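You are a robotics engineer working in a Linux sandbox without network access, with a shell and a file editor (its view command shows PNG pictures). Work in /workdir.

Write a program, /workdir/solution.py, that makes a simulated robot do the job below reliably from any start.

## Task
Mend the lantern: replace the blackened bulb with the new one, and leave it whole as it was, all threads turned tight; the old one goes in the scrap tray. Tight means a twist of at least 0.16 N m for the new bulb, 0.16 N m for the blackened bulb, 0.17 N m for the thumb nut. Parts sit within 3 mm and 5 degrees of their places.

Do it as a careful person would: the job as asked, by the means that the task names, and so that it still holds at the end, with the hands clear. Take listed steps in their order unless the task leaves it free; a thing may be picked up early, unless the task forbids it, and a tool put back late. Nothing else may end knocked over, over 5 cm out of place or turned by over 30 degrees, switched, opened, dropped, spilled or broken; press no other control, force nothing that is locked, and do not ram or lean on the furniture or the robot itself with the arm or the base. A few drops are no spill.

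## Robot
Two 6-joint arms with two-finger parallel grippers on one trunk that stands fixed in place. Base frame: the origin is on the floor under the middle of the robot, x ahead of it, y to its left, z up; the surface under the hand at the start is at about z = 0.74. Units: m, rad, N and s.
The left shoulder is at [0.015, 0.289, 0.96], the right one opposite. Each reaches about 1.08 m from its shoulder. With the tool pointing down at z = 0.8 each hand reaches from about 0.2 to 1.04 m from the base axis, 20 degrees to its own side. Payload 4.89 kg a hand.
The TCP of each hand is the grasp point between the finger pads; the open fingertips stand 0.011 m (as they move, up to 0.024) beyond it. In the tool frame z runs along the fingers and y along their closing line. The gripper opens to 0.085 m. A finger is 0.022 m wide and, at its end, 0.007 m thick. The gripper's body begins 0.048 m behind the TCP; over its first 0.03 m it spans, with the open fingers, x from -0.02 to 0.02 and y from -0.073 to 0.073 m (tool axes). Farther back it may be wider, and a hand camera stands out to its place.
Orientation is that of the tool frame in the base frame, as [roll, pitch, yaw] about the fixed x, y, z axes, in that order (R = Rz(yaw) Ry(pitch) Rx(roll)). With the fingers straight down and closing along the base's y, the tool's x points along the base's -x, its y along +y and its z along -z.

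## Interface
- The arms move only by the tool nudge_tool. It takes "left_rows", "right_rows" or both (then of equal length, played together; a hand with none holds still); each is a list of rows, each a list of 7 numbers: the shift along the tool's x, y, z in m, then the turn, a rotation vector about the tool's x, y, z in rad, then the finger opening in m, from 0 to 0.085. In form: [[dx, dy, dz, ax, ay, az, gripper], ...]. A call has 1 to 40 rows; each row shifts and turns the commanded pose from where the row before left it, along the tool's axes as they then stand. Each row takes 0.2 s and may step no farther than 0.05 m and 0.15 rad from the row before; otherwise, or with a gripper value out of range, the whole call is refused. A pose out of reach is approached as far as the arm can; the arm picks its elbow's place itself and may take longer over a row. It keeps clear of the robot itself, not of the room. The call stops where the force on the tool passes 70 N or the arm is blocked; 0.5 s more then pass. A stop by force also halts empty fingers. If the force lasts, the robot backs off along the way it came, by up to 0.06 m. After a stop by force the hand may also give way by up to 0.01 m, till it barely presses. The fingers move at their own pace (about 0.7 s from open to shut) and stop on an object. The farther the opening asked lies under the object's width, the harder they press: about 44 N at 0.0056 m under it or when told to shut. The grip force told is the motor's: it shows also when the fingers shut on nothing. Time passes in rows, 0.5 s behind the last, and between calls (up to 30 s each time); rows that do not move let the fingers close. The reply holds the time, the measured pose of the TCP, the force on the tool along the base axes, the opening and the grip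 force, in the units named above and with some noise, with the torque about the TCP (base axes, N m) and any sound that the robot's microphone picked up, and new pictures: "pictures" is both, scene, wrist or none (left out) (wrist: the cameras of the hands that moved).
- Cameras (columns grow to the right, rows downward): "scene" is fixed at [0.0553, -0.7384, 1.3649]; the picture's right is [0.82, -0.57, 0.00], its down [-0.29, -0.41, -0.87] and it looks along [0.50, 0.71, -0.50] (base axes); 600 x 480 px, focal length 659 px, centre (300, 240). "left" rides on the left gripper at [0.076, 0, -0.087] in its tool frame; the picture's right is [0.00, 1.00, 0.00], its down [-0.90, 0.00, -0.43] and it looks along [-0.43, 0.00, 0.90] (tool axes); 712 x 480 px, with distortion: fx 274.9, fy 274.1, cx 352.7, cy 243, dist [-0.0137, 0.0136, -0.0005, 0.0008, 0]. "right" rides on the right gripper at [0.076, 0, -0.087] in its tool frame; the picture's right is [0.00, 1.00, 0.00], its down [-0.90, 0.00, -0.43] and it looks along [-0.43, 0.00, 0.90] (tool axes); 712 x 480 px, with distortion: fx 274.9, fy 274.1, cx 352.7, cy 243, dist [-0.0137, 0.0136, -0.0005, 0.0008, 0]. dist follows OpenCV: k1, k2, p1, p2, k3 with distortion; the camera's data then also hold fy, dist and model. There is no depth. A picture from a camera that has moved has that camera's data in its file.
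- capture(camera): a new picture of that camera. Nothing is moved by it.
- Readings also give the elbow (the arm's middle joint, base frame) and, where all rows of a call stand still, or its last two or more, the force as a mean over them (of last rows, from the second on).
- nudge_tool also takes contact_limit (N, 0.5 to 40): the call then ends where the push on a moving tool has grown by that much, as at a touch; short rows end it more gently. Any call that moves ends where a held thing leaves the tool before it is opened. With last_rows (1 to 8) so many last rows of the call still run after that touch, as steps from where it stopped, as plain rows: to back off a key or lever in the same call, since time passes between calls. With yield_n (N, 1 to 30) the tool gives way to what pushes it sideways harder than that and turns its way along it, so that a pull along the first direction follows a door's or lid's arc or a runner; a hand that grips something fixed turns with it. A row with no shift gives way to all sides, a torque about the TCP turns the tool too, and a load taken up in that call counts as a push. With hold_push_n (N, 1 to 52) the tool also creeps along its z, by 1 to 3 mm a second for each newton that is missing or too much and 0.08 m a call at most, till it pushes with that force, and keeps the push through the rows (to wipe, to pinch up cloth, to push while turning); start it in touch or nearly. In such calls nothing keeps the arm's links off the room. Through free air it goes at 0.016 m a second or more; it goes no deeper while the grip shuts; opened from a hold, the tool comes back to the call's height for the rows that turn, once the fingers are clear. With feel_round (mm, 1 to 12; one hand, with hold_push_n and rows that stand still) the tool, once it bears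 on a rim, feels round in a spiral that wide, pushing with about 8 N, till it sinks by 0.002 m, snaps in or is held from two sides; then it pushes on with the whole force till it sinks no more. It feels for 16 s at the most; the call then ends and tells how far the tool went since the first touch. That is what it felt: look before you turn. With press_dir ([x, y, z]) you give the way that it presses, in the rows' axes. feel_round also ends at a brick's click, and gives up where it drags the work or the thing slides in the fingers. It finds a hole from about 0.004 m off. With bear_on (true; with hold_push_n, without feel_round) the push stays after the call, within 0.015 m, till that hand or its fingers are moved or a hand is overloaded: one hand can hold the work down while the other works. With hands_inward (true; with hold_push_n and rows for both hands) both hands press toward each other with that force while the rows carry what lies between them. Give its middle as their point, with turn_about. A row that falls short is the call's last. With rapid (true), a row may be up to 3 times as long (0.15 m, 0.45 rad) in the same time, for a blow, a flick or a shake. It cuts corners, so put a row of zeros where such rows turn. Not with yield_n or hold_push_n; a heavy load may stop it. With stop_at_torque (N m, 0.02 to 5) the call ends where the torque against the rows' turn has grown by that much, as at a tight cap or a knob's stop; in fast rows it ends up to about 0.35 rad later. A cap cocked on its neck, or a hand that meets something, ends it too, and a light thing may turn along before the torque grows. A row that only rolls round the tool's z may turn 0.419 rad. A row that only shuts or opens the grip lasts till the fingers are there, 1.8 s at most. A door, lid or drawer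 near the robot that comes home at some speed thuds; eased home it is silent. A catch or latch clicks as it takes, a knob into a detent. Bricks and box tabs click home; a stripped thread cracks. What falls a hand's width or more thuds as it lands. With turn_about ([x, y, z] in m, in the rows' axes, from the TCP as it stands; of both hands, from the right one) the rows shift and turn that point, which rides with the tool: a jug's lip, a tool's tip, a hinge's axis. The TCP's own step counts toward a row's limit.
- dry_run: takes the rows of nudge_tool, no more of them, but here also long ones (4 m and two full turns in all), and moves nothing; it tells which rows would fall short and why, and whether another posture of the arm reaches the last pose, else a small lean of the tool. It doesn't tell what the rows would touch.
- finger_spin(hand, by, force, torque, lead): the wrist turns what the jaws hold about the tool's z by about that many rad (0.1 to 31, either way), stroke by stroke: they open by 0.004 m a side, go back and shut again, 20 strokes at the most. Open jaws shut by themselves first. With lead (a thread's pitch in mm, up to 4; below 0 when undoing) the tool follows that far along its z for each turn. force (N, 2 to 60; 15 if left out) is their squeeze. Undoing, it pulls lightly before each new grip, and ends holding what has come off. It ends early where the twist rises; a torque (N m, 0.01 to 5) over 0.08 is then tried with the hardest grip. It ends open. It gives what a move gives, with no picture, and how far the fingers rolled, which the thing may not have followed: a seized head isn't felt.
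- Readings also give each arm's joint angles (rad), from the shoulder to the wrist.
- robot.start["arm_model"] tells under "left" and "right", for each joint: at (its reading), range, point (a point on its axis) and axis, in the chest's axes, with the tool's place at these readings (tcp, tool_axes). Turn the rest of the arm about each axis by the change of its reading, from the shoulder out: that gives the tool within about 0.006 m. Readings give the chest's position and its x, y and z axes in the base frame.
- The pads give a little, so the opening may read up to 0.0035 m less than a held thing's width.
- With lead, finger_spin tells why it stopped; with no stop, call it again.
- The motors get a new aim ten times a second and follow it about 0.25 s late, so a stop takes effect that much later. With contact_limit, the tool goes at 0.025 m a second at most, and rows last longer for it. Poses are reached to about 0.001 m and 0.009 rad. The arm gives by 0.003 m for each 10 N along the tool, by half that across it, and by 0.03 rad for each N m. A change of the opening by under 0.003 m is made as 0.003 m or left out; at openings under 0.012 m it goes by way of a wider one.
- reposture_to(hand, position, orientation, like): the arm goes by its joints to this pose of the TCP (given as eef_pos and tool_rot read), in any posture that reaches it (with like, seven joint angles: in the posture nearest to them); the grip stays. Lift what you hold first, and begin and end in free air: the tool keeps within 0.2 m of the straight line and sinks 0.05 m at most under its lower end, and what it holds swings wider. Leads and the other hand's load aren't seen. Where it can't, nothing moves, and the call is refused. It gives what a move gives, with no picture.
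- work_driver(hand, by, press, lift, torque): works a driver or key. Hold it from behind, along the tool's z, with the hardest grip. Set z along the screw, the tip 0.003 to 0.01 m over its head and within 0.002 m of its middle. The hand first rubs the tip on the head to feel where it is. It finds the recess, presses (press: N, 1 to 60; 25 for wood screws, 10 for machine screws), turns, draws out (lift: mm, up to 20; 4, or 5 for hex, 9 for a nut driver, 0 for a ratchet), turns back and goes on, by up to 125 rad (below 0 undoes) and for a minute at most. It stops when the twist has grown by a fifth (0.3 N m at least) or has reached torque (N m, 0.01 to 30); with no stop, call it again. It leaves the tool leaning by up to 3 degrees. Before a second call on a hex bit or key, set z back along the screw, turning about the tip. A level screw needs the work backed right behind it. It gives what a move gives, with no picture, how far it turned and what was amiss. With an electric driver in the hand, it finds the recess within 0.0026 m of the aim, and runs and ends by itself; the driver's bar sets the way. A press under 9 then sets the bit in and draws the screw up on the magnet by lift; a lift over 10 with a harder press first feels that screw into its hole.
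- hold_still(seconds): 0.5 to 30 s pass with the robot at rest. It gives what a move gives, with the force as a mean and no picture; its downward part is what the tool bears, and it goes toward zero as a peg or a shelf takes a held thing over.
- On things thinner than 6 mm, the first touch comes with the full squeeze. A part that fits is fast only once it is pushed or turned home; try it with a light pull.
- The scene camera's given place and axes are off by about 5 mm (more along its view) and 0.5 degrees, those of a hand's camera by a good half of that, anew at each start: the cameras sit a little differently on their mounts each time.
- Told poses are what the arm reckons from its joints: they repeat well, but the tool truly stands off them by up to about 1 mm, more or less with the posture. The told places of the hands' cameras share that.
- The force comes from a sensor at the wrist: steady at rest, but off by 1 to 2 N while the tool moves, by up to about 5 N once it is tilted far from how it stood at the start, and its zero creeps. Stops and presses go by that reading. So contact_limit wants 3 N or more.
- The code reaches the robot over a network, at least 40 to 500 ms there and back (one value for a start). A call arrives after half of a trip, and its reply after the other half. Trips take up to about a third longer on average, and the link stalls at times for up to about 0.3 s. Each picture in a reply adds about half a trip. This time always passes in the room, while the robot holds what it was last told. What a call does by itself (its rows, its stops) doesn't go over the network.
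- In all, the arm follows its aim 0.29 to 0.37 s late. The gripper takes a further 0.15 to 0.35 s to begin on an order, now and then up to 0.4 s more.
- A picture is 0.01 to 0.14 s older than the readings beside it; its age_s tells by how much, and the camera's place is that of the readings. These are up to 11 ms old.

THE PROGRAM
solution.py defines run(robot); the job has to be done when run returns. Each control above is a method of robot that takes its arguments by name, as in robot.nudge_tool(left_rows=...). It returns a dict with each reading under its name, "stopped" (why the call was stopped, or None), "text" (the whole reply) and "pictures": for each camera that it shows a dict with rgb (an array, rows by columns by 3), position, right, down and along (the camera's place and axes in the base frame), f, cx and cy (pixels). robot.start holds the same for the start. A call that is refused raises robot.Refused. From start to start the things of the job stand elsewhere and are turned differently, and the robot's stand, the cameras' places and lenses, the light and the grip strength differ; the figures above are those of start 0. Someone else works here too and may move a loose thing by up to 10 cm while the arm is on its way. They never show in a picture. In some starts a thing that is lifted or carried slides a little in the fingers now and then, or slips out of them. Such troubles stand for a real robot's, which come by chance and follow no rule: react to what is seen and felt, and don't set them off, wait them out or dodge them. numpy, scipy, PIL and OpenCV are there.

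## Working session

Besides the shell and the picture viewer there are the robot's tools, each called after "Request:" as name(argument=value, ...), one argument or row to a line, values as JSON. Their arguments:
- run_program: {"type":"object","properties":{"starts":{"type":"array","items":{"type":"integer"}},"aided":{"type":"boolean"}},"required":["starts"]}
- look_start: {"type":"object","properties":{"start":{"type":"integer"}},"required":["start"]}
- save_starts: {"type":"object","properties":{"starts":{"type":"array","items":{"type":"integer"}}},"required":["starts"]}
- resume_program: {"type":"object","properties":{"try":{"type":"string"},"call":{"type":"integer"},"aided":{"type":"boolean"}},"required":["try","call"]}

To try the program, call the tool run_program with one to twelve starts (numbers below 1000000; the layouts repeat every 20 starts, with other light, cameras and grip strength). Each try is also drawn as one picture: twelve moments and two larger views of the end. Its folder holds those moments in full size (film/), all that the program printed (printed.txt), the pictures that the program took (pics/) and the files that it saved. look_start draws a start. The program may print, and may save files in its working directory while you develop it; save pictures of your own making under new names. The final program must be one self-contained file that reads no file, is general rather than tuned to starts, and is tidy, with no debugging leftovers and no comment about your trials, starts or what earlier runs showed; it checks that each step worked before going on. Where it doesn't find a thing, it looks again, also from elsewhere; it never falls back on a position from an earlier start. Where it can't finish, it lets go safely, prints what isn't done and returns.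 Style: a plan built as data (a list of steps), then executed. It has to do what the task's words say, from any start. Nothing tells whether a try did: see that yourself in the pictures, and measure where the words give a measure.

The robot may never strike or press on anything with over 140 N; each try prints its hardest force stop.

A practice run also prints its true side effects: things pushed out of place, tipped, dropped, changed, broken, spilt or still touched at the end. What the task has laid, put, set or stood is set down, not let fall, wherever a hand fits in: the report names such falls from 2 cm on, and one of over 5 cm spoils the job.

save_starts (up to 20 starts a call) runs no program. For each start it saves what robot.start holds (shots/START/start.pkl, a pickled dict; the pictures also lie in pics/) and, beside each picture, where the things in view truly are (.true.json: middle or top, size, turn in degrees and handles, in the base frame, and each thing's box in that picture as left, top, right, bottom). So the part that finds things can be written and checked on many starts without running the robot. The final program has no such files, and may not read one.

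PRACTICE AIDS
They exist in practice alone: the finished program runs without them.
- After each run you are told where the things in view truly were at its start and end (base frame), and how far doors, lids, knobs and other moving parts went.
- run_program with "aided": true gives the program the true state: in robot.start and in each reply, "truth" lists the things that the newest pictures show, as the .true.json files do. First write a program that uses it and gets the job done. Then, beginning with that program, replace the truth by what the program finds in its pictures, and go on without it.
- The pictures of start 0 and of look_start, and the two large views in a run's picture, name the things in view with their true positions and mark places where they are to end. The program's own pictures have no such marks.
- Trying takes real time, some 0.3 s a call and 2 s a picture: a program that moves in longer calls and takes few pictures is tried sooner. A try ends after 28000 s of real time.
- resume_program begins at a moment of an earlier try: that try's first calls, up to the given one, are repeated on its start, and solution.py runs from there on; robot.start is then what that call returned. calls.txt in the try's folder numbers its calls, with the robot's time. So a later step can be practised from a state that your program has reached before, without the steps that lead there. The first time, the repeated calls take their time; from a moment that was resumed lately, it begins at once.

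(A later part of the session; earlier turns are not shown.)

Request:
run_program(
  starts=[21,22,23,24],
  aided=true,
)

```text
start 21: the program ran to its end; ended at 1441 s after 809 calls; force stops 0; side effects: none; picture: runs/010_start21/film.png
truly, at the start (base frame, m): caged glass middle [0.713, 0.14, 0.824], turned -90.0 degrees; new bulb middle [0.608, 0.276, 0.781], turned -81.0 degrees; thumb nut middle [0.713, 0.202, 0.782], turned -90.0 degrees; thumb nut middle [0.713, 0.078, 0.782], turned -90.0 degrees; blackened bulb middle [0.713, 0.14, 0.807], turned -90.0 degrees; scrap tray top [0.678, -0.03, 0.744], turned 90.0 degrees; bulb holder middle [0.613, 0.246, 0.75], turned -81.0 degrees; brown mailer right inner wall middle [0.643, 0.467, 0.741], turned to 0.0 degrees (shut 90.0, open 0.0); brown mailer right wall top middle [0.643, 0.504, 0.741], turned to 0.0 degrees (shut 90.0, open 0.0); scrap tray middle [0.678, -0.03, 0.757], turned -90.0 degrees; brown mailer right front ear middle [0.556, 0.556, 0.741], turned to -0.0 degrees (shut 90.0, open 0.0); brown mailer right outer wall middle [0.643, 0.542, 0.741], turned to -0.0 degrees (shut 90.0, open 0.0); green bus bar middle [0.738, -0.155, 0.747], turned 0.0 degrees; socket lid middle [0.822, 0.445, 0.794], turned to -0.0 degrees (shut 0.0, open 115.0); brown bus bar middle [0.738, -0.195, 0.747], turned 0.0 degrees; strip gland middle [0.678, -0.287, 0.752], turned -180.0 degrees
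truly, at the end (base frame, m): caged glass middle [0.713, 0.141, 0.824], turned -90.0 degrees; new bulb middle [0.713, 0.14, 0.807], turned 176.0 degrees; thumb nut middle [0.713, 0.202, 0.782], turned -63.0 degrees; thumb nut middle [0.713, 0.078, 0.782], turned -57.0 degrees; blackened bulb middle [0.677, -0.028, 0.781], turned 83.0 degrees; scrap tray top [0.678, -0.03, 0.744], turned 90.0 degrees; bulb holder middle [0.613, 0.246, 0.75], turned -81.0 degrees; scrap tray middle [0.678, -0.03, 0.757], turned -90.0 degrees; rocker switch middle [0.673, -0.42, 0.753], turned -90.0 degrees
truly, parts that move: brown mailer right inner wall turns from 90 (shut) to 0 (open) degrees: 0 at the start, 0 to 0 on the way, 0 at the end; brown mailer right wall top turns from 90 (shut) to 0 (open) degrees: 0 at the start, 0 to 0 on the way, 0 at the end; brown mailer right front ear turns from 90 (shut) to 0 (open) degrees: -0 at the start, -0 to -0 on the way, -0 at the end; brown mailer right outer wall turns from 90 (shut) to 0 (open) degrees: -0 at the start, -0 to -0 on the way, -0 at the end; socket lid turns from 0 (shut) to 115 (open) degrees: -0 at the start, -0 to -0 on the way, -0 at the end; brown mailer right back ear turns from 90 (shut) to 0 (open) degrees: 0 at the start, 0 to 0 on the way, 0 at the end; brown mailer front wall turns from 90 (shut) to 0 (open) degrees: 0 at the start, 0 to 0 on the way, 0 at the end; brown mailer right lid wing turns from 90 (shut) to 0 (open) degrees: 0 at the start, 0 to 0 on the way, 0 at the end

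start 22: the program ran to its end; ended at 1010 s after 519 calls; force stops 0; side effects: cl nut1 is still touched; picture: runs/010_start22/film.png
truly, at the start (base frame, m): caged glass middle [0.663, 0.04, 0.824], turned -90.0 degrees; new bulb middle [0.567, 0.17, 0.781], turned -95.0 degrees; thumb nut middle [0.663, 0.102, 0.782], turned -90.0 degrees; thumb nut middle [0.663, -0.022, 0.782], turned -90.0 degrees; blackened bulb middle [0.663, 0.04, 0.807], turned -90.0 degrees; scrap tray top [0.648, -0.106, 0.744], turned 84.0 degrees; bulb holder middle [0.565, 0.14, 0.75], turned -95.0 degrees; green bus bar middle [0.688, -0.255, 0.747], turned 0.0 degrees; brown mailer right inner wall middle [0.593, 0.367, 0.741], turned to 0.0 degrees (shut 90.0, open 0.0); scrap tray middle [0.648, -0.106, 0.757], turned -96.0 degrees; brown bus bar middle [0.688, -0.295, 0.747], turned 0.0 degrees; socket lid middle [0.772, 0.345, 0.794], turned to -0.0 degrees (shut 0.0, open 115.0); brown mailer right wall top middle [0.593, 0.404, 0.741], turned to 0.0 degrees (shut 90.0, open 0.0); blue bus bar middle [0.688, -0.335, 0.747], turned 0.0 degrees; strip gland middle [0.628, -0.387, 0.752], turned -180.0 degrees; green sample socket middle [0.768, 0.345, 0.768], turned -90.0 degrees
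truly, at the end (base frame, m): caged glass middle [0.663, 0.041, 0.824], turned -91.0 degrees; new bulb middle [0.663, 0.04, 0.807], turned 154.0 degrees; thumb nut middle [0.663, 0.102, 0.782], turned -69.0 degrees; thumb nut middle [0.663, -0.023, 0.798], turned -20.0 degrees; blackened bulb middle [0.648, -0.103, 0.781], turned 85.0 degrees; scrap tray top [0.648, -0.106, 0.744], turned 84.0 degrees; scrap tray middle [0.648, -0.106, 0.757], turned -96.0 degrees; bulb holder middle [0.565, 0.14, 0.75], turned -95.0 degrees; green bus bar middle [0.688, -0.255, 0.747], turned 0.0 degrees; lantern leaflet middle [0.937, 0.02, 0.873], turned -87.0 degrees; brown bus bar middle [0.688, -0.295, 0.747], turned 0.0 degrees; blue bus bar middle [0.688, -0.335, 0.747], turned 0.0 degrees; cartridge fuse middle [0.833, -0.31, 0.76], turned -90.0 degrees; fuse block middle [0.833, -0.31, 0.747], turned -90.0 degrees; strip gland middle [0.628, -0.387, 0.752], turned -180.0 degrees; green sample socket middle [0.768, 0.345, 0.768], turned -90.0 degrees
truly, parts that move: brown mailer right inner wall turns from 90 (shut) to 0 (open) degrees: 0 at the start, 0 to 0 on the way, 0 at the end; socket lid turns from 0 (shut) to 115 (open) degrees: -0 at the start, -0 to -0 on the way, -0 at the end; brown mailer right wall top turns from 90 (shut) to 0 (open) degrees: 0 at the start, 0 to 0 on the way, 0 at the end; brown mailer right outer wall turns from 90 (shut) to 0 (open) degrees: -0 at the start, -0 to -0 on the way, -0 at the end; brown mailer right front ear turns from 90 (shut) to 0 (open) degrees: -0 at the start, -0 to -0 on the way, -0 at the end; brown mailer right back ear turns from 90 (shut) to 0 (open) degrees: 0 at the start, 0 to 0 on the way, 0 at the end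; brown mailer right lid wing turns from 90 (shut) to 0 (open) degrees: 0 at the start, 0 to 0 on the way, 0 at the end
Could not screw the right nut on: the nut does not go over the stud

start 23: the program ran to its end; ended at 1003 s after 566 calls; force stops 0; side effects: cl nut1 is still touched; picture: runs/010_start23/film.png
truly, at the start (base frame, m): caged glass middle [0.613, -0.06, 0.824], turned -90.0 degrees; new bulb middle [0.479, 0.027, 0.781], turned -80.0 degrees; thumb nut middle [0.613, 0.002, 0.782], turned -90.0 degrees; thumb nut middle [0.613, -0.122, 0.782], turned -90.0 degrees; blackened bulb middle [0.613, -0.06, 0.807], turned -90.0 degrees; scrap tray top [0.578, -0.23, 0.744], turned 90.0 degrees; socket lid middle [0.722, 0.245, 0.794], turned to -0.0 degrees (shut 0.0, open 115.0); brown mailer right inner wall middle [0.543, 0.267, 0.741], turned to 0.0 degrees (shut 90.0, open 0.0); brown mailer right wall top middle [0.543, 0.304, 0.741], turned to 0.0 degrees (shut 90.0, open 0.0); bulb holder middle [0.484, -0.002, 0.75], turned -80.0 degrees; scrap tray middle [0.578, -0.23, 0.757], turned -90.0 degrees; green sample socket middle [0.718, 0.245, 0.768], turned -90.0 degrees; brown mailer right outer wall middle [0.543, 0.342, 0.741], turned to -0.0 degrees (shut 90.0, open 0.0); brown mailer right front ear middle [0.456, 0.356, 0.741], turned to -0.0 degrees (shut 90.0, open 0.0); green bus bar middle [0.638, -0.355, 0.747], turned 0.0 degrees; brown mailer right back ear middle [0.63, 0.356, 0.741], turned to 0.0 degrees (shut 90.0, open 0.0)
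truly, at the end (base frame, m): caged glass middle [0.613, -0.059, 0.824], turned -90.0 degrees; new bulb middle [0.613, -0.06, 0.807], turned 169.0 degrees; thumb nut middle [0.613, 0.002, 0.782], turned -69.0 degrees; thumb nut middle [0.612, -0.123, 0.804], turned -19.0 degrees; blackened bulb middle [0.576, -0.228, 0.781], turned 84.0 degrees; scrap tray top [0.578, -0.23, 0.744], turned 90.0 degrees; scrap tray middle [0.578, -0.23, 0.757], turned -90.0 degrees; bulb holder middle [0.484, -0.002, 0.75], turned -80.0 degrees; green bus bar middle [0.638, -0.355, 0.747], turned 0.0 degrees; brown bus bar middle [0.638, -0.395, 0.747], turned 0.0 degrees; lantern leaflet middle [0.909, -0.061, 0.873], turned -95.0 degrees; blue bus bar middle [0.638, -0.435, 0.747], turned 0.0 degrees; cartridge fuse middle [0.783, -0.41, 0.76], turned -90.0 degrees; fuse block middle [0.783, -0.41, 0.747], turned -90.0 degrees; brown mailer front wall middle [0.455, 0.47, 0.741], turned to 0.0 degrees (shut 90.0, open 0.0); brown mailer left front ear middle [0.456, 0.584, 0.741], turned to -0.0 degrees (shut 90.0, open 0.0)
truly, parts that move: socket lid turns from 0 (shut) to 115 (open) degrees: -0 at the start, -0 to -0 on the way, -0 at the end; brown mailer right inner wall turns from 90 (shut) to 0 (open) degrees: 0 at the start, 0 to 0 on the way, 0 at the end; brown mailer right wall top turns from 90 (shut) to 0 (open) degrees: 0 at the start, 0 to 0 on the way, 0 at the end; brown mailer right outer wall turns from 90 (shut) to 0 (open) degrees: -0 at the start, -0 to -0 on the way, -0 at the end; brown mailer right front ear turns from 90 (shut) to 0 (open) degrees: -0 at the start, -0 to -0 on the way, -0 at the end; brown mailer right back ear turns from 90 (shut)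 to 0 (open) degrees: 0 at the start, 0 to 0 on the way, 0 at the end; brown mailer front wall turns from 90 (shut) to 0 (open) degrees: 0 at the start, 0 to 0 on the way, 0 at the end; brown mailer left front ear turns from 90 (shut) to 0 (open) degrees: -0 at the start, -0 to -0 on the way, -0 at the end
n.py", line 854, in put_nut_on
    offset = self.held_nut(depth) - hand.position
             ~~~~~~~~~~~~~~~~~~~~~^~~~~~~~~~~~~~~
TypeError: unsupported operand type(s) for -: 'NoneType' and 'float'

start 24: the program ran to its end; ended at 17 s after 8 calls; force stops 0; side effects: none; picture: runs/010_start24/film.png
truly, at the start (base frame, m): caged glass middle [0.613, 0.04, 0.824], turned -90.0 degrees; new bulb middle [0.441, 0.047, 0.781], turned -103.0 degrees; thumb nut middle [0.613, 0.102, 0.782], turned -90.0 degrees; thumb nut middle [0.613, -0.022, 0.782], turned -90.0 degrees; blackened bulb middle [0.613, 0.04, 0.807], turned -90.0 degrees; scrap tray top [0.578, -0.13, 0.744], turned 90.0 degrees; scrap tray middle [0.578, -0.13, 0.757], turned -90.0 degrees; brown mailer right inner wall middle [0.543, 0.367, 0.741], turned to 0.0 degrees (shut 90.0, open 0.0); bulb holder middle [0.434, 0.018, 0.75], turned -103.0 degrees; socket lid middle [0.722, 0.345, 0.794], turned to -0.0 degrees (shut 0.0, open 115.0); lantern leaflet middle [0.779, 0.055, 0.873], turned -87.0 degrees; green bus bar middle [0.638, -0.255, 0.747], turned 0.0 degrees; brown mailer right wall top middle [0.543, 0.404, 0.741], turned to 0.0 degrees (shut 90.0, open 0.0); green sample socket middle [0.718, 0.345, 0.768], turned -90.0 degrees; brown bus bar middle [0.638, -0.295, 0.747], turned 0.0 degrees; brown mailer right outer wall middle [0.543, 0.442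, 0.741], turned to -0.0 degrees (shut 90.0, open 0.0)
truly, at the end (base frame, m): caged glass middle [0.613, 0.04, 0.824], turned -90.0 degrees; new bulb middle [0.441, 0.047, 0.781], turned -103.0 degrees; thumb nut middle [0.613, 0.102, 0.782], turned -90.0 degrees; thumb nut middle [0.613, -0.022, 0.782], turned -90.0 degrees; blackened bulb middle [0.613, 0.04, 0.807], turned -90.0 degrees; scrap tray top [0.578, -0.13, 0.744], turned 90.0 degrees; lantern leaflet middle [0.779, 0.055, 0.873], turned -87.0 degrees; scrap tray middle [0.578, -0.13, 0.757], turned -90.0 degrees; bulb holder middle [0.434, 0.018, 0.75], turned -103.0 degrees; socket lid middle [0.722, 0.345, 0.794], turned to -0.0 degrees (shut 0.0, open 115.0); green sample socket middle [0.718, 0.345, 0.768], turned -90.0 degrees; green bus bar middle [0.638, -0.255, 0.747], turned 0.0 degrees; rocker switch middle [0.573, -0.52, 0.753], turned -90.0 degrees; terminal block middle [0.573, -0.465, 0.747], turned -90.0 degrees; strip gland middle [0.578, -0.387, 0.752], turned -180.0 degrees; brown bus bar middle [0.638, -0.295, 0.747], turned 0.0 degrees
truly, parts that move: brown mailer right inner wall turns from 90 (shut) to 0 (open) degrees: 0 at the start, 0 to 0 on the way, 0 at the end; socket lid turns from 0 (shut) to 115 (open) degrees: -0 at the start, -0 to -0 on the way, -0 at the end; brown mailer right wall top turns from 90 (shut) to 0 (open) degrees: 0 at the start, 0 to 0 on the way, 0 at the end; brown mailer right outer wall turns from 90 (shut) to 0 (open) degrees: -0 at the start, -0 to -0 on the way, -0 at the end; brown mailer right front ear turns from 90 (shut) to 0 (open) degrees: -0 at the start, -0 to -0 on the way, -0 at the end; brown mailer front wall turns from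 90 (shut) to 0 (open) degrees: 0 at the start, 0 to 0 on the way, 0 at the end; brown mailer right back ear turns from 90 (shut) to 0 (open) degrees: 0 at the start, 0 to 0 on the way, 0 at the end
Could not measure the lantern: the lantern is not where it seemed to be
```

```bash
cd /workdir && wc -l src/* && cat src/a_head.py src/b_see.py
```

```text
   65 src/a_head.py
  303 src/b_see.py
  129 src/c_move.py
  397 src/d_job.py
  894 total
"""Mend the lantern: nuts off, cage off, change the bulb, cage on, nuts on.

One arm does the whole job and sees with its own hand camera. All lengths are in
metres, angles in radians, and places in the robot's base frame.
"""
import math
from dataclasses import dataclass

import cv2
import numpy as np
from scipy import ndimage
from scipy.optimize import least_squares
from scipy.spatial.transform import Rotation

# Sizes of the things.
BENCH = 0.74
NUT_RADIUS, NUT_HEAD, NUT_HEIGHT = 0.012, 0.0085, 0.014
KNOB_RADIUS = 0.011
CAGE_HEIGHT, EAR_THICKNESS, EAR_REACH = 0.108, 0.005, 0.062
GLOBE_RADIUS, GLOBE_OVER_FOOT = 0.0225, 0.0515

# Heights on the whole lantern.
CAGE_SEAT = BENCH + 0.030
NUT_TOP = CAGE_SEAT + EAR_THICKNESS + NUT_HEIGHT
KNOB_TOP = CAGE_SEAT + CAGE_HEIGHT
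GLOBE_IN_SOCKET = CAGE_SEAT + GLOBE_OVER_FOOT
GLOBE_IN_HOLDER = BENCH + 0.004 + GLOBE_OVER_FOOT

# Each colour's shades: log(R/G) and log(B/G) against the bench's, their spreads, and the least brightness.
COLOURS = {
    "bench": [(0.0, 0.0, 0.05, 0.07, 0.40)],
    "tape": [(0.04, -0.32, 0.06, 0.32, 0.50)],
    "red": [(0.86, -0.35, 0.35, 0.45, 0.08), (0.45, -0.02, 0.20, 0.17, 0.45)],
    "brass": [(0.20, -0.78, 0.17, 0.36, 0.12), (0.05, -0.40, 0.15, 0.30, 1.35)],
    "yellow": [(0.17, -1.60, 0.17, 0.55, 0.20)],
    "white": [(-0.07, 0.11, 0.06, 0.08, 0.55)],
    "wood": [(0.20, -0.24, 0.09, 0.13, 0.20)],
}
# Channel mixes that show one colour and hide its neighbours; they place an edge without bias.
MIXES = {"red": (1.0, -1.0, 0.0), "brass": (-0.28, 1.63, -1.35), "white": (-1.0, 0.0, 1.0)}

UP = np.array([0.0, 0.0, 1.0])


class Trouble(Exception):
    """A step did not work out."""


def at(place, z):
    """The point at height z over a place."""
    return np.array([place[0], place[1], z], float)


def heading(angle):
    return np.array([math.cos(angle), math.sin(angle), 0.0])


def apart(a, b):
    """Distance between two places, seen from above."""
    return math.hypot(a[0] - b[0], a[1] - b[1])


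def wrap(angle, period=2 * math.pi):
    return (angle + period / 2) % period - period / 2


# ---------------------------------------------------------------- seeing

def bench_colour(rgb):
    """The commonest warm, bright colour round the middle of a picture."""
    height, width = rgb.shape[:2]
    middle = rgb[height // 5:height * 2 // 3, width // 5:width * 4 // 5]
    pixels = cv2.blur(middle.astype(np.float32), (5, 5))[::3, ::3].reshape(-1, 3) + 1
    tint = np.log(pixels[:, [0, 2]] / pixels[:, [1]])
    warmth = tint[:, 0] - tint[:, 1]
    weights = np.clip((warmth - 0.08) / 0.1, 0, 1) * (warmth < 0.45) * (tint[:, 0] > -0.03) * pixels[:, 1] ** 2
    counts, r, b = np.histogram2d(*tint.T, bins=100, range=[[-0.5, 0.5], [-0.5, 0.5]], weights=weights + 1e-6)
    i, j = np.unravel_index(ndimage.gaussian_filter(counts, 1.5).argmax(), counts.shape)
    near = np.hypot(tint[:, 0] - r[i] - 0.005, tint[:, 1] - b[j] - 0.005) < 0.035
    return np.average(pixels, axis=0, weights=near * weights + 1e-6)


class Camera:
    """A hand camera: its told seat on the tool, the error of that seat, and the bench's colour in it."""

    def __init__(self, picture, tool_position, tool_axes):
        self.seat = (picture["position"] - tool_position) @ tool_axes
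        self.axes = np.array([picture[axis] for axis in ("right", "down", "along")]) @ tool_axes
        self.error = np.zeros(6)
        self.bench_colour = None


class View:
    """A picture, with the geometry to go between its pixels and the room."""

    def __init__(self, picture, camera, tool_position, tool_axes):
        self.picture, self.camera = picture, camera
        self.tool_position, self.tool_axes = tool_position, tool_axes
        if camera.bench_colour is None:
            camera.bench_colour = bench_colour(picture["rgb"])
        self.rgb = (picture["rgb"] / camera.bench_colour).astype(np.float32)
        self._shades = {}

    def pose(self, error=None):
        """The camera's place, and its axes as rows."""
        error = self.camera.error if error is None else error
        axes = Rotation.from_rotvec(error[3:]).as_matrix() @ self.camera.axes @ self.tool_axes.T
        return self.tool_position + self.tool_axes @ (self.camera.seat + error[:3]), axes

    @property
    def eye(self):
        return self.pose()[0]

    def project(self, points, error=None):
        eye, axes = self.pose(error)
        local = (np.asarray(points) - eye) @ axes.T
        depth = np.maximum(local[..., 2], 1e-3)
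        x, y = np.clip(local[..., 0] / depth, -2, 2), np.clip(local[..., 1] / depth, -2, 2)
        k1, k2, p1, p2, k3 = self.picture.get("dist", np.zeros(5))
        rr = x * x + y * y
        gain = 1 + rr * (k1 + rr * (k2 + rr * k3))
        u = x * gain + 2 * p1 * x * y + p2 * (rr + 2 * x * x)
        v = y * gain + p1 * (rr + 2 * y * y) + 2 * p2 * x * y
        f = self.picture["f"]
        return np.stack([f * u + self.picture["cx"], self.picture.get("fy", f) * v + self.picture["cy"]], -1)

    def shows(self, point, radius):
        """Whether a level disc lies wholly in the picture."""
        pixels = self.project(grid(point, radius, radius))
        return bool(((pixels > 2) & (pixels < np.array(self.rgb.shape[1::-1]) - 3)).all())

    def slide(self, point, z):
        """Where the line of sight through a point passes the height z."""
        eye = self.eye
        return eye + (point - eye) * (z - eye[2]) / (point[2] - eye[2])

    def colour(self, name):
        """How well each pixel fits a named colour, from 0 to 1."""
        if name not in self._shades:
            red, green, blue = cv2.split(cv2.GaussianBlur(self.rgb, (0, 0), 0.9) + 0.01)
            fit = self.glare() if name == "brass" else 0 * green
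            for r, b, r_spread, b_spread, least in COLOURS[name]:
                off = ((np.log(red / green) - r) / r_spread) ** 2 + ((np.log(blue / green) - b) / b_spread) ** 2
                fit = np.maximum(fit, np.clip(1.5 - off, 0, 1) * np.clip(4 * green / least - 3, 0, 1))
            self._shades[name] = fit
        return self._shades[name]

    def mix(self, name):
        mixed = self.rgb @ np.array(MIXES[name], np.float32)
        return np.maximum(mixed, self.glare()) if name == "brass" else mixed

    def glare(self):
        """Where a lamp's mirror image has washed out the colour, as it does on brass."""
        return np.clip((self.picture["rgb"][..., :2].mean(2, dtype=np.float32) - 215) / 25, 0, 1)

    def sample(self, image, points):
        """The image's values where a two-dimensional array of points shows; zero out of view."""
        pixels = self.project(points).astype(np.float32)
        return cv2.remap(image.astype(np.float32), pixels[..., 0], pixels[..., 1], cv2.INTER_LINEAR)


def grid(centre, half, step):
    """A level square of points."""
    ticks = np.arange(-half, half + step / 2, step)
    x, y = np.meshgrid(ticks, ticks, indexing="ij")
    return np.stack([x, y, 0 * x], -1) + centre


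def ring_mean(image, inner, outer):
    """The mean over a ring round each cell; radii in cells."""
    ticks = np.arange(-math.ceil(outer), math.ceil(outer) + 1)
    distance = np.hypot(*np.meshgrid(ticks, ticks))
    kernel = ((distance >= inner) & (distance <= outer)).astype(np.float32)
    return cv2.filter2D(image, -1, kernel / kernel.sum(), borderType=cv2.BORDER_CONSTANT)


def find_discs(view, colour, radius, centre, half, least=0.5):
    """Round patches of a colour and size on the level of centre, as (score, point), best first."""
    step = radius / 8
    points = grid(centre, half + 2 * radius, step)
    patch = view.sample(view.colour(colour), points)
    score = ring_mean(patch, 2.5, 7) - ring_mean(patch, 11, 15)
    score = cv2.GaussianBlur(score, (0, 0), 1.0)
    peaks = (score == ndimage.maximum_filter(score, 13)) & (score > least)
    found = [(float(s), p) for s, p in zip(score[peaks], points[peaks]) if apart(p, centre) < half * 1.42]
    return sorted(found, key=lambda item: -item[0])


def fit_rim(view, colour, centre, radius, depth=0.0, axes=None, use=None, sign=1, reach=0.004):
    """Fit a circle to a coloured thing's outline and return its middle, radius and the share that fits.

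    The circle lies level, or along the two given axes. With a depth it is the top of a cylinder
    whose side wall shows too. use(directions) picks the parts of the rim to go by; sign -1 fits a hole.
    """
    axes = np.eye(3)[:2] if axes is None else np.asarray(axes)
    normal = np.cross(axes[0], axes[1])
    angles = np.linspace(0, 2 * math.pi, 72, endpoint=False)
    flat = np.stack([np.cos(angles), np.sin(angles)], 1)
    if use is not None:
        flat = flat[use(flat @ axes)]
    outward, eye = flat @ axes, view.eye
    design = np.column_stack([flat, np.ones(len(flat))])
    coarse, fine = view.colour(colour), view.mix(colour)
    centre, share = np.array(centre, float), 0.0
    pixel = max(0.0005, np.linalg.norm(centre - eye) / view.picture["f"])
    for image, span in ((coarse, reach), (coarse, max(reach / 2, 2 * pixel)), (fine, 2.2 * pixel), (fine, 1.8 * pixel)):
        rim = centre + radius * outward
        if depth:
            lower = rim - depth * normal - eye
            lower = eye + lower * ((centre - eye) @ normal) / (lower @ normal)[:, None]
            rim = np.where((((lower - rim) * outward).sum(1) > 0)[:, None], lower, rim)
        steps = np.linspace(-span - 2 * pixel, span + 2 * pixel, 81)
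        pitch = steps[1] - steps[0]
        profiles = view.sample(image, rim[:, None] + steps[None, :, None] * outward[:, None])
        fall = -sign * ndimage.gaussian_filter1d(profiles, 0.7 * pixel / pitch, axis=1, order=1, mode="nearest")
        fall[:, abs(steps) > span] = 0
        offsets, strength = steps[fall.argmax(1)], fall.max(1)
        valid = (strength > 0.25 * np.percentile(strength, 75)) & (abs(offsets) < span - pitch)
        weights, shift = valid.astype(float), np.zeros(3)
        for tolerance in np.geomspace(2 * span, max(1.2 * pixel, span / 3), 6):
            shift = np.linalg.solve(design.T * weights @ design + np.diag([0.1, 0.1, 0.5]), design.T @ (weights * offsets))
            weights = valid * np.clip(1 - ((offsets - design @ shift) / tolerance) ** 2, 0, 1) ** 2
        centre, radius, share = centre + shift[:2] @ axes, radius + shift[2], float(np.mean(weights > 0.2))
    return centre, radius, share


def find_nut(view, guess, half=0.012):
    """The middle of the top of the nut nearest to a guess, or None."""
    found = find_discs(view, "brass", NUT_RADIUS, guess, half)
    for _, point in sorted(found, key=lambda item: apart(item[1], guess)):
        sight = point - view.eye
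        point = point + at(sight, 0) * NUT_HEAD / 2 / abs(sight[2])
        top, radius, share = fit_rim(view, "brass", point, NUT_RADIUS, depth=NUT_HEAD)
        if share > 0.5 and abs(radius - NUT_RADIUS) < 0.0015 and view.shows(top, radius):
            return top
    return None


def find_knob(view, guess, half=0.012):
    """The middle of the top of the cage's knob, seen from nearly straight above, or None."""
    for _, point in find_discs(view, "red", KNOB_RADIUS, guess, half, least=0.4):
        top, radius, share = fit_rim(view, "red", point, KNOB_RADIUS, depth=0.012)
        if share > 0.4 and abs(radius - KNOB_RADIUS) < 0.002:
            return top
    return None


def find_lantern(view, centre, half):
    """The two nuts of the whole lantern, the left one first, or None.

    Only the real lantern has brass discs of this size and spacing, red ears between them and a knob
    at the right height; the printed ones on the leaflet do not fit.
    """
    discs = find_discs(view, "brass", NUT_RADIUS, at(centre, NUT_TOP), half, least=0.45)[:12]
    best, best_score = None, 0.0
    for score_a, a in discs:
        for score_b, b in discs:
            if a[1] <= b[1] or abs(apart(a, b) - 2 * EAR_REACH) > 0.007:
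                continue
            middle = (a + b) / 2
            knob = view.sample(view.colour("red"), grid(at(middle, KNOB_TOP - 0.003), 0.005, 0.001)).mean()
            flanks = [view.sample(view.colour("bench"), grid(at(middle + (nut - middle) * 1.55, BENCH), 0.03, 0.003)).mean()
                      for nut in (a, b)]
            score = score_a * score_b * knob * min(1.0, 4 * max(flanks))
            if score > max(best_score, 0.15):
                best, best_score = [a, b], score
    return best


def calibrate(camera, sightings, points):
    """Find the mount's error and the true places of fixed points from their pixels in many views.

    sightings are (view, name, pixel); points maps each name to a first guess at its known height.
    Returns the better points and the typical misfit in pixels.
    """
    names = list(points)
    first = np.array([points[name] for name in names])

    def misfit(values):
        error, shifts = values[:6], values[6:].reshape(-1, 3)
        pixels = [view.project(first[names.index(name)] + shifts[names.index(name)], error) - pixel
                  for view, name, pixel in sightings]
        return np.concatenate([np.ravel(pixels) / 0.3, error[:3] / 0.004, error[3:] / 0.008, shifts[:, 2] / 0.0003])

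    start = np.concatenate([camera.error, np.zeros(3 * len(names))])
    result = least_squares(misfit, start, loss="soft_l1", f_scale=1.5, x_scale=0.001)
    camera.error = result.x[:6]
    better = {name: at(point, points[name][2]) for name, point in zip(names, first + result.x[6:].reshape(-1, 3))}
    return better, 0.3 * float(np.sqrt(np.mean(result.fun[:2 * len(sightings)] ** 2)))


def find_ear_holes(view, middle, z, half):
    """The two holes of the cage's ears near a place, or None."""
    step = 0.0005
    points = grid(at(middle, z), EAR_REACH + half + 0.01, step)
    patch = view.sample(view.mix("red"), points)
    ring = ring_mean(patch, 9, 13)
    score = (ring - ring_mean(patch, 0, 6)) / (abs(ring) + 0.03)
    score *= ring_mean(view.sample(view.colour("red"), points), 10, 13) > 0.75
    peaks = (score == ndimage.maximum_filter(score, 15)) & (score > 0.35)
    holes = sorted(zip(score[peaks], points[peaks]), key=lambda item: -item[0])[:40]
    pairs = [(score_a + score_b, a, b) for i, (score_a, a) in enumerate(holes) for score_b, b in holes[:i]
             if abs(apart(a, b) - 2 * EAR_REACH) < 0.008 and apart((a + b) / 2, middle) < half]
    if not pairs:
        return None
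    _, a, b = max(pairs, key=lambda item: item[0])
    return [fit_rim(view, "red", hole, 0.0031, sign=-1, reach=0.0016)[0] for hole in (a, b)]


def fit_globe(view, colour, guess):
    """The middle of a bulb's globe, its distance taken from its apparent size, or None."""
    sight = (guess - view.eye) / np.linalg.norm(guess - view.eye)
    across = np.cross(sight, view.pose()[1][1])
    across /= np.linalg.norm(across)
    neck = sight * sight[2] - UP
    centre, radius, share = fit_rim(view, colour, guess, GLOBE_RADIUS, axes=[across, np.cross(sight, across)],
                                    use=lambda outward: outward @ neck < 0.4, reach=0.007)
    if share < 0.4 or abs(radius - GLOBE_RADIUS) > 0.005:
        return None
    ray = centre - view.eye
    return view.eye + ray * GLOBE_RADIUS / radius * math.hypot(1, radius / np.linalg.norm(ray))


def find_new_bulb(view, guess, half):
    """The middle of the new bulb's globe as it stands in its holder, or None."""
    for _, point in find_discs(view, "white", GLOBE_RADIUS, at(guess, GLOBE_IN_HOLDER), half):
        wood = view.sample(view.colour("wood"), grid(at(point, BENCH + 0.02), 0.06, 0.003)).mean()
        globe = fit_globe(view, "white", point) if wood > 0.05 else None
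        if globe is not None:
            return view.slide(globe, GLOBE_IN_HOLDER)
    return None


def find_tray(view, guess, half):
    """The middle of the yellow tray, or None."""
    step = 0.002
    points = grid(at(guess, BENCH + 0.03), half + 0.1, step)
    yellow = ndimage.binary_opening(view.sample(view.colour("yellow"), points) > 0.4, iterations=2)
    labels, count = ndimage.label(ndimage.binary_closing(yellow, iterations=2))
    if not count:
        return None
    cells = np.argwhere(labels == 1 + np.bincount(labels.ravel())[1:].argmax())
    middle, sides, _ = cv2.minAreaRect(cells.astype(np.float32))
    if min(sides) * step < 0.07:
        return None
    return points[0, 0] + at(middle, 0) * step


class BenchMap:
    """How far each place of the bench is from anything that is not bare bench."""
    STEP, HALF = 0.004, 0.32

    def __init__(self, view, centre):
        self.points = grid(at(centre, BENCH), self.HALF, self.STEP)
        bare = view.sample(np.maximum(view.colour("bench"), view.colour("tape")), self.points) > 0.3
        taken = ndimage.binary_opening(~bare, np.ones((2, 2)))
        self.room = ndimage.distance_transform_edt(np.pad(~taken, 1))[1:-1, 1:-1] * self.STEP

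    def distance(self, place):
        return np.linalg.norm(self.points[..., :2] - np.asarray(place)[:2], axis=-1)

    def reserve(self, place, radius):
        self.room = np.minimum(self.room, self.distance(place) - radius)

    def room_at(self, offset):
        """The room at an offset from each place."""
        return ndimage.shift(self.room, -offset[:2] / self.STEP, order=1)
```

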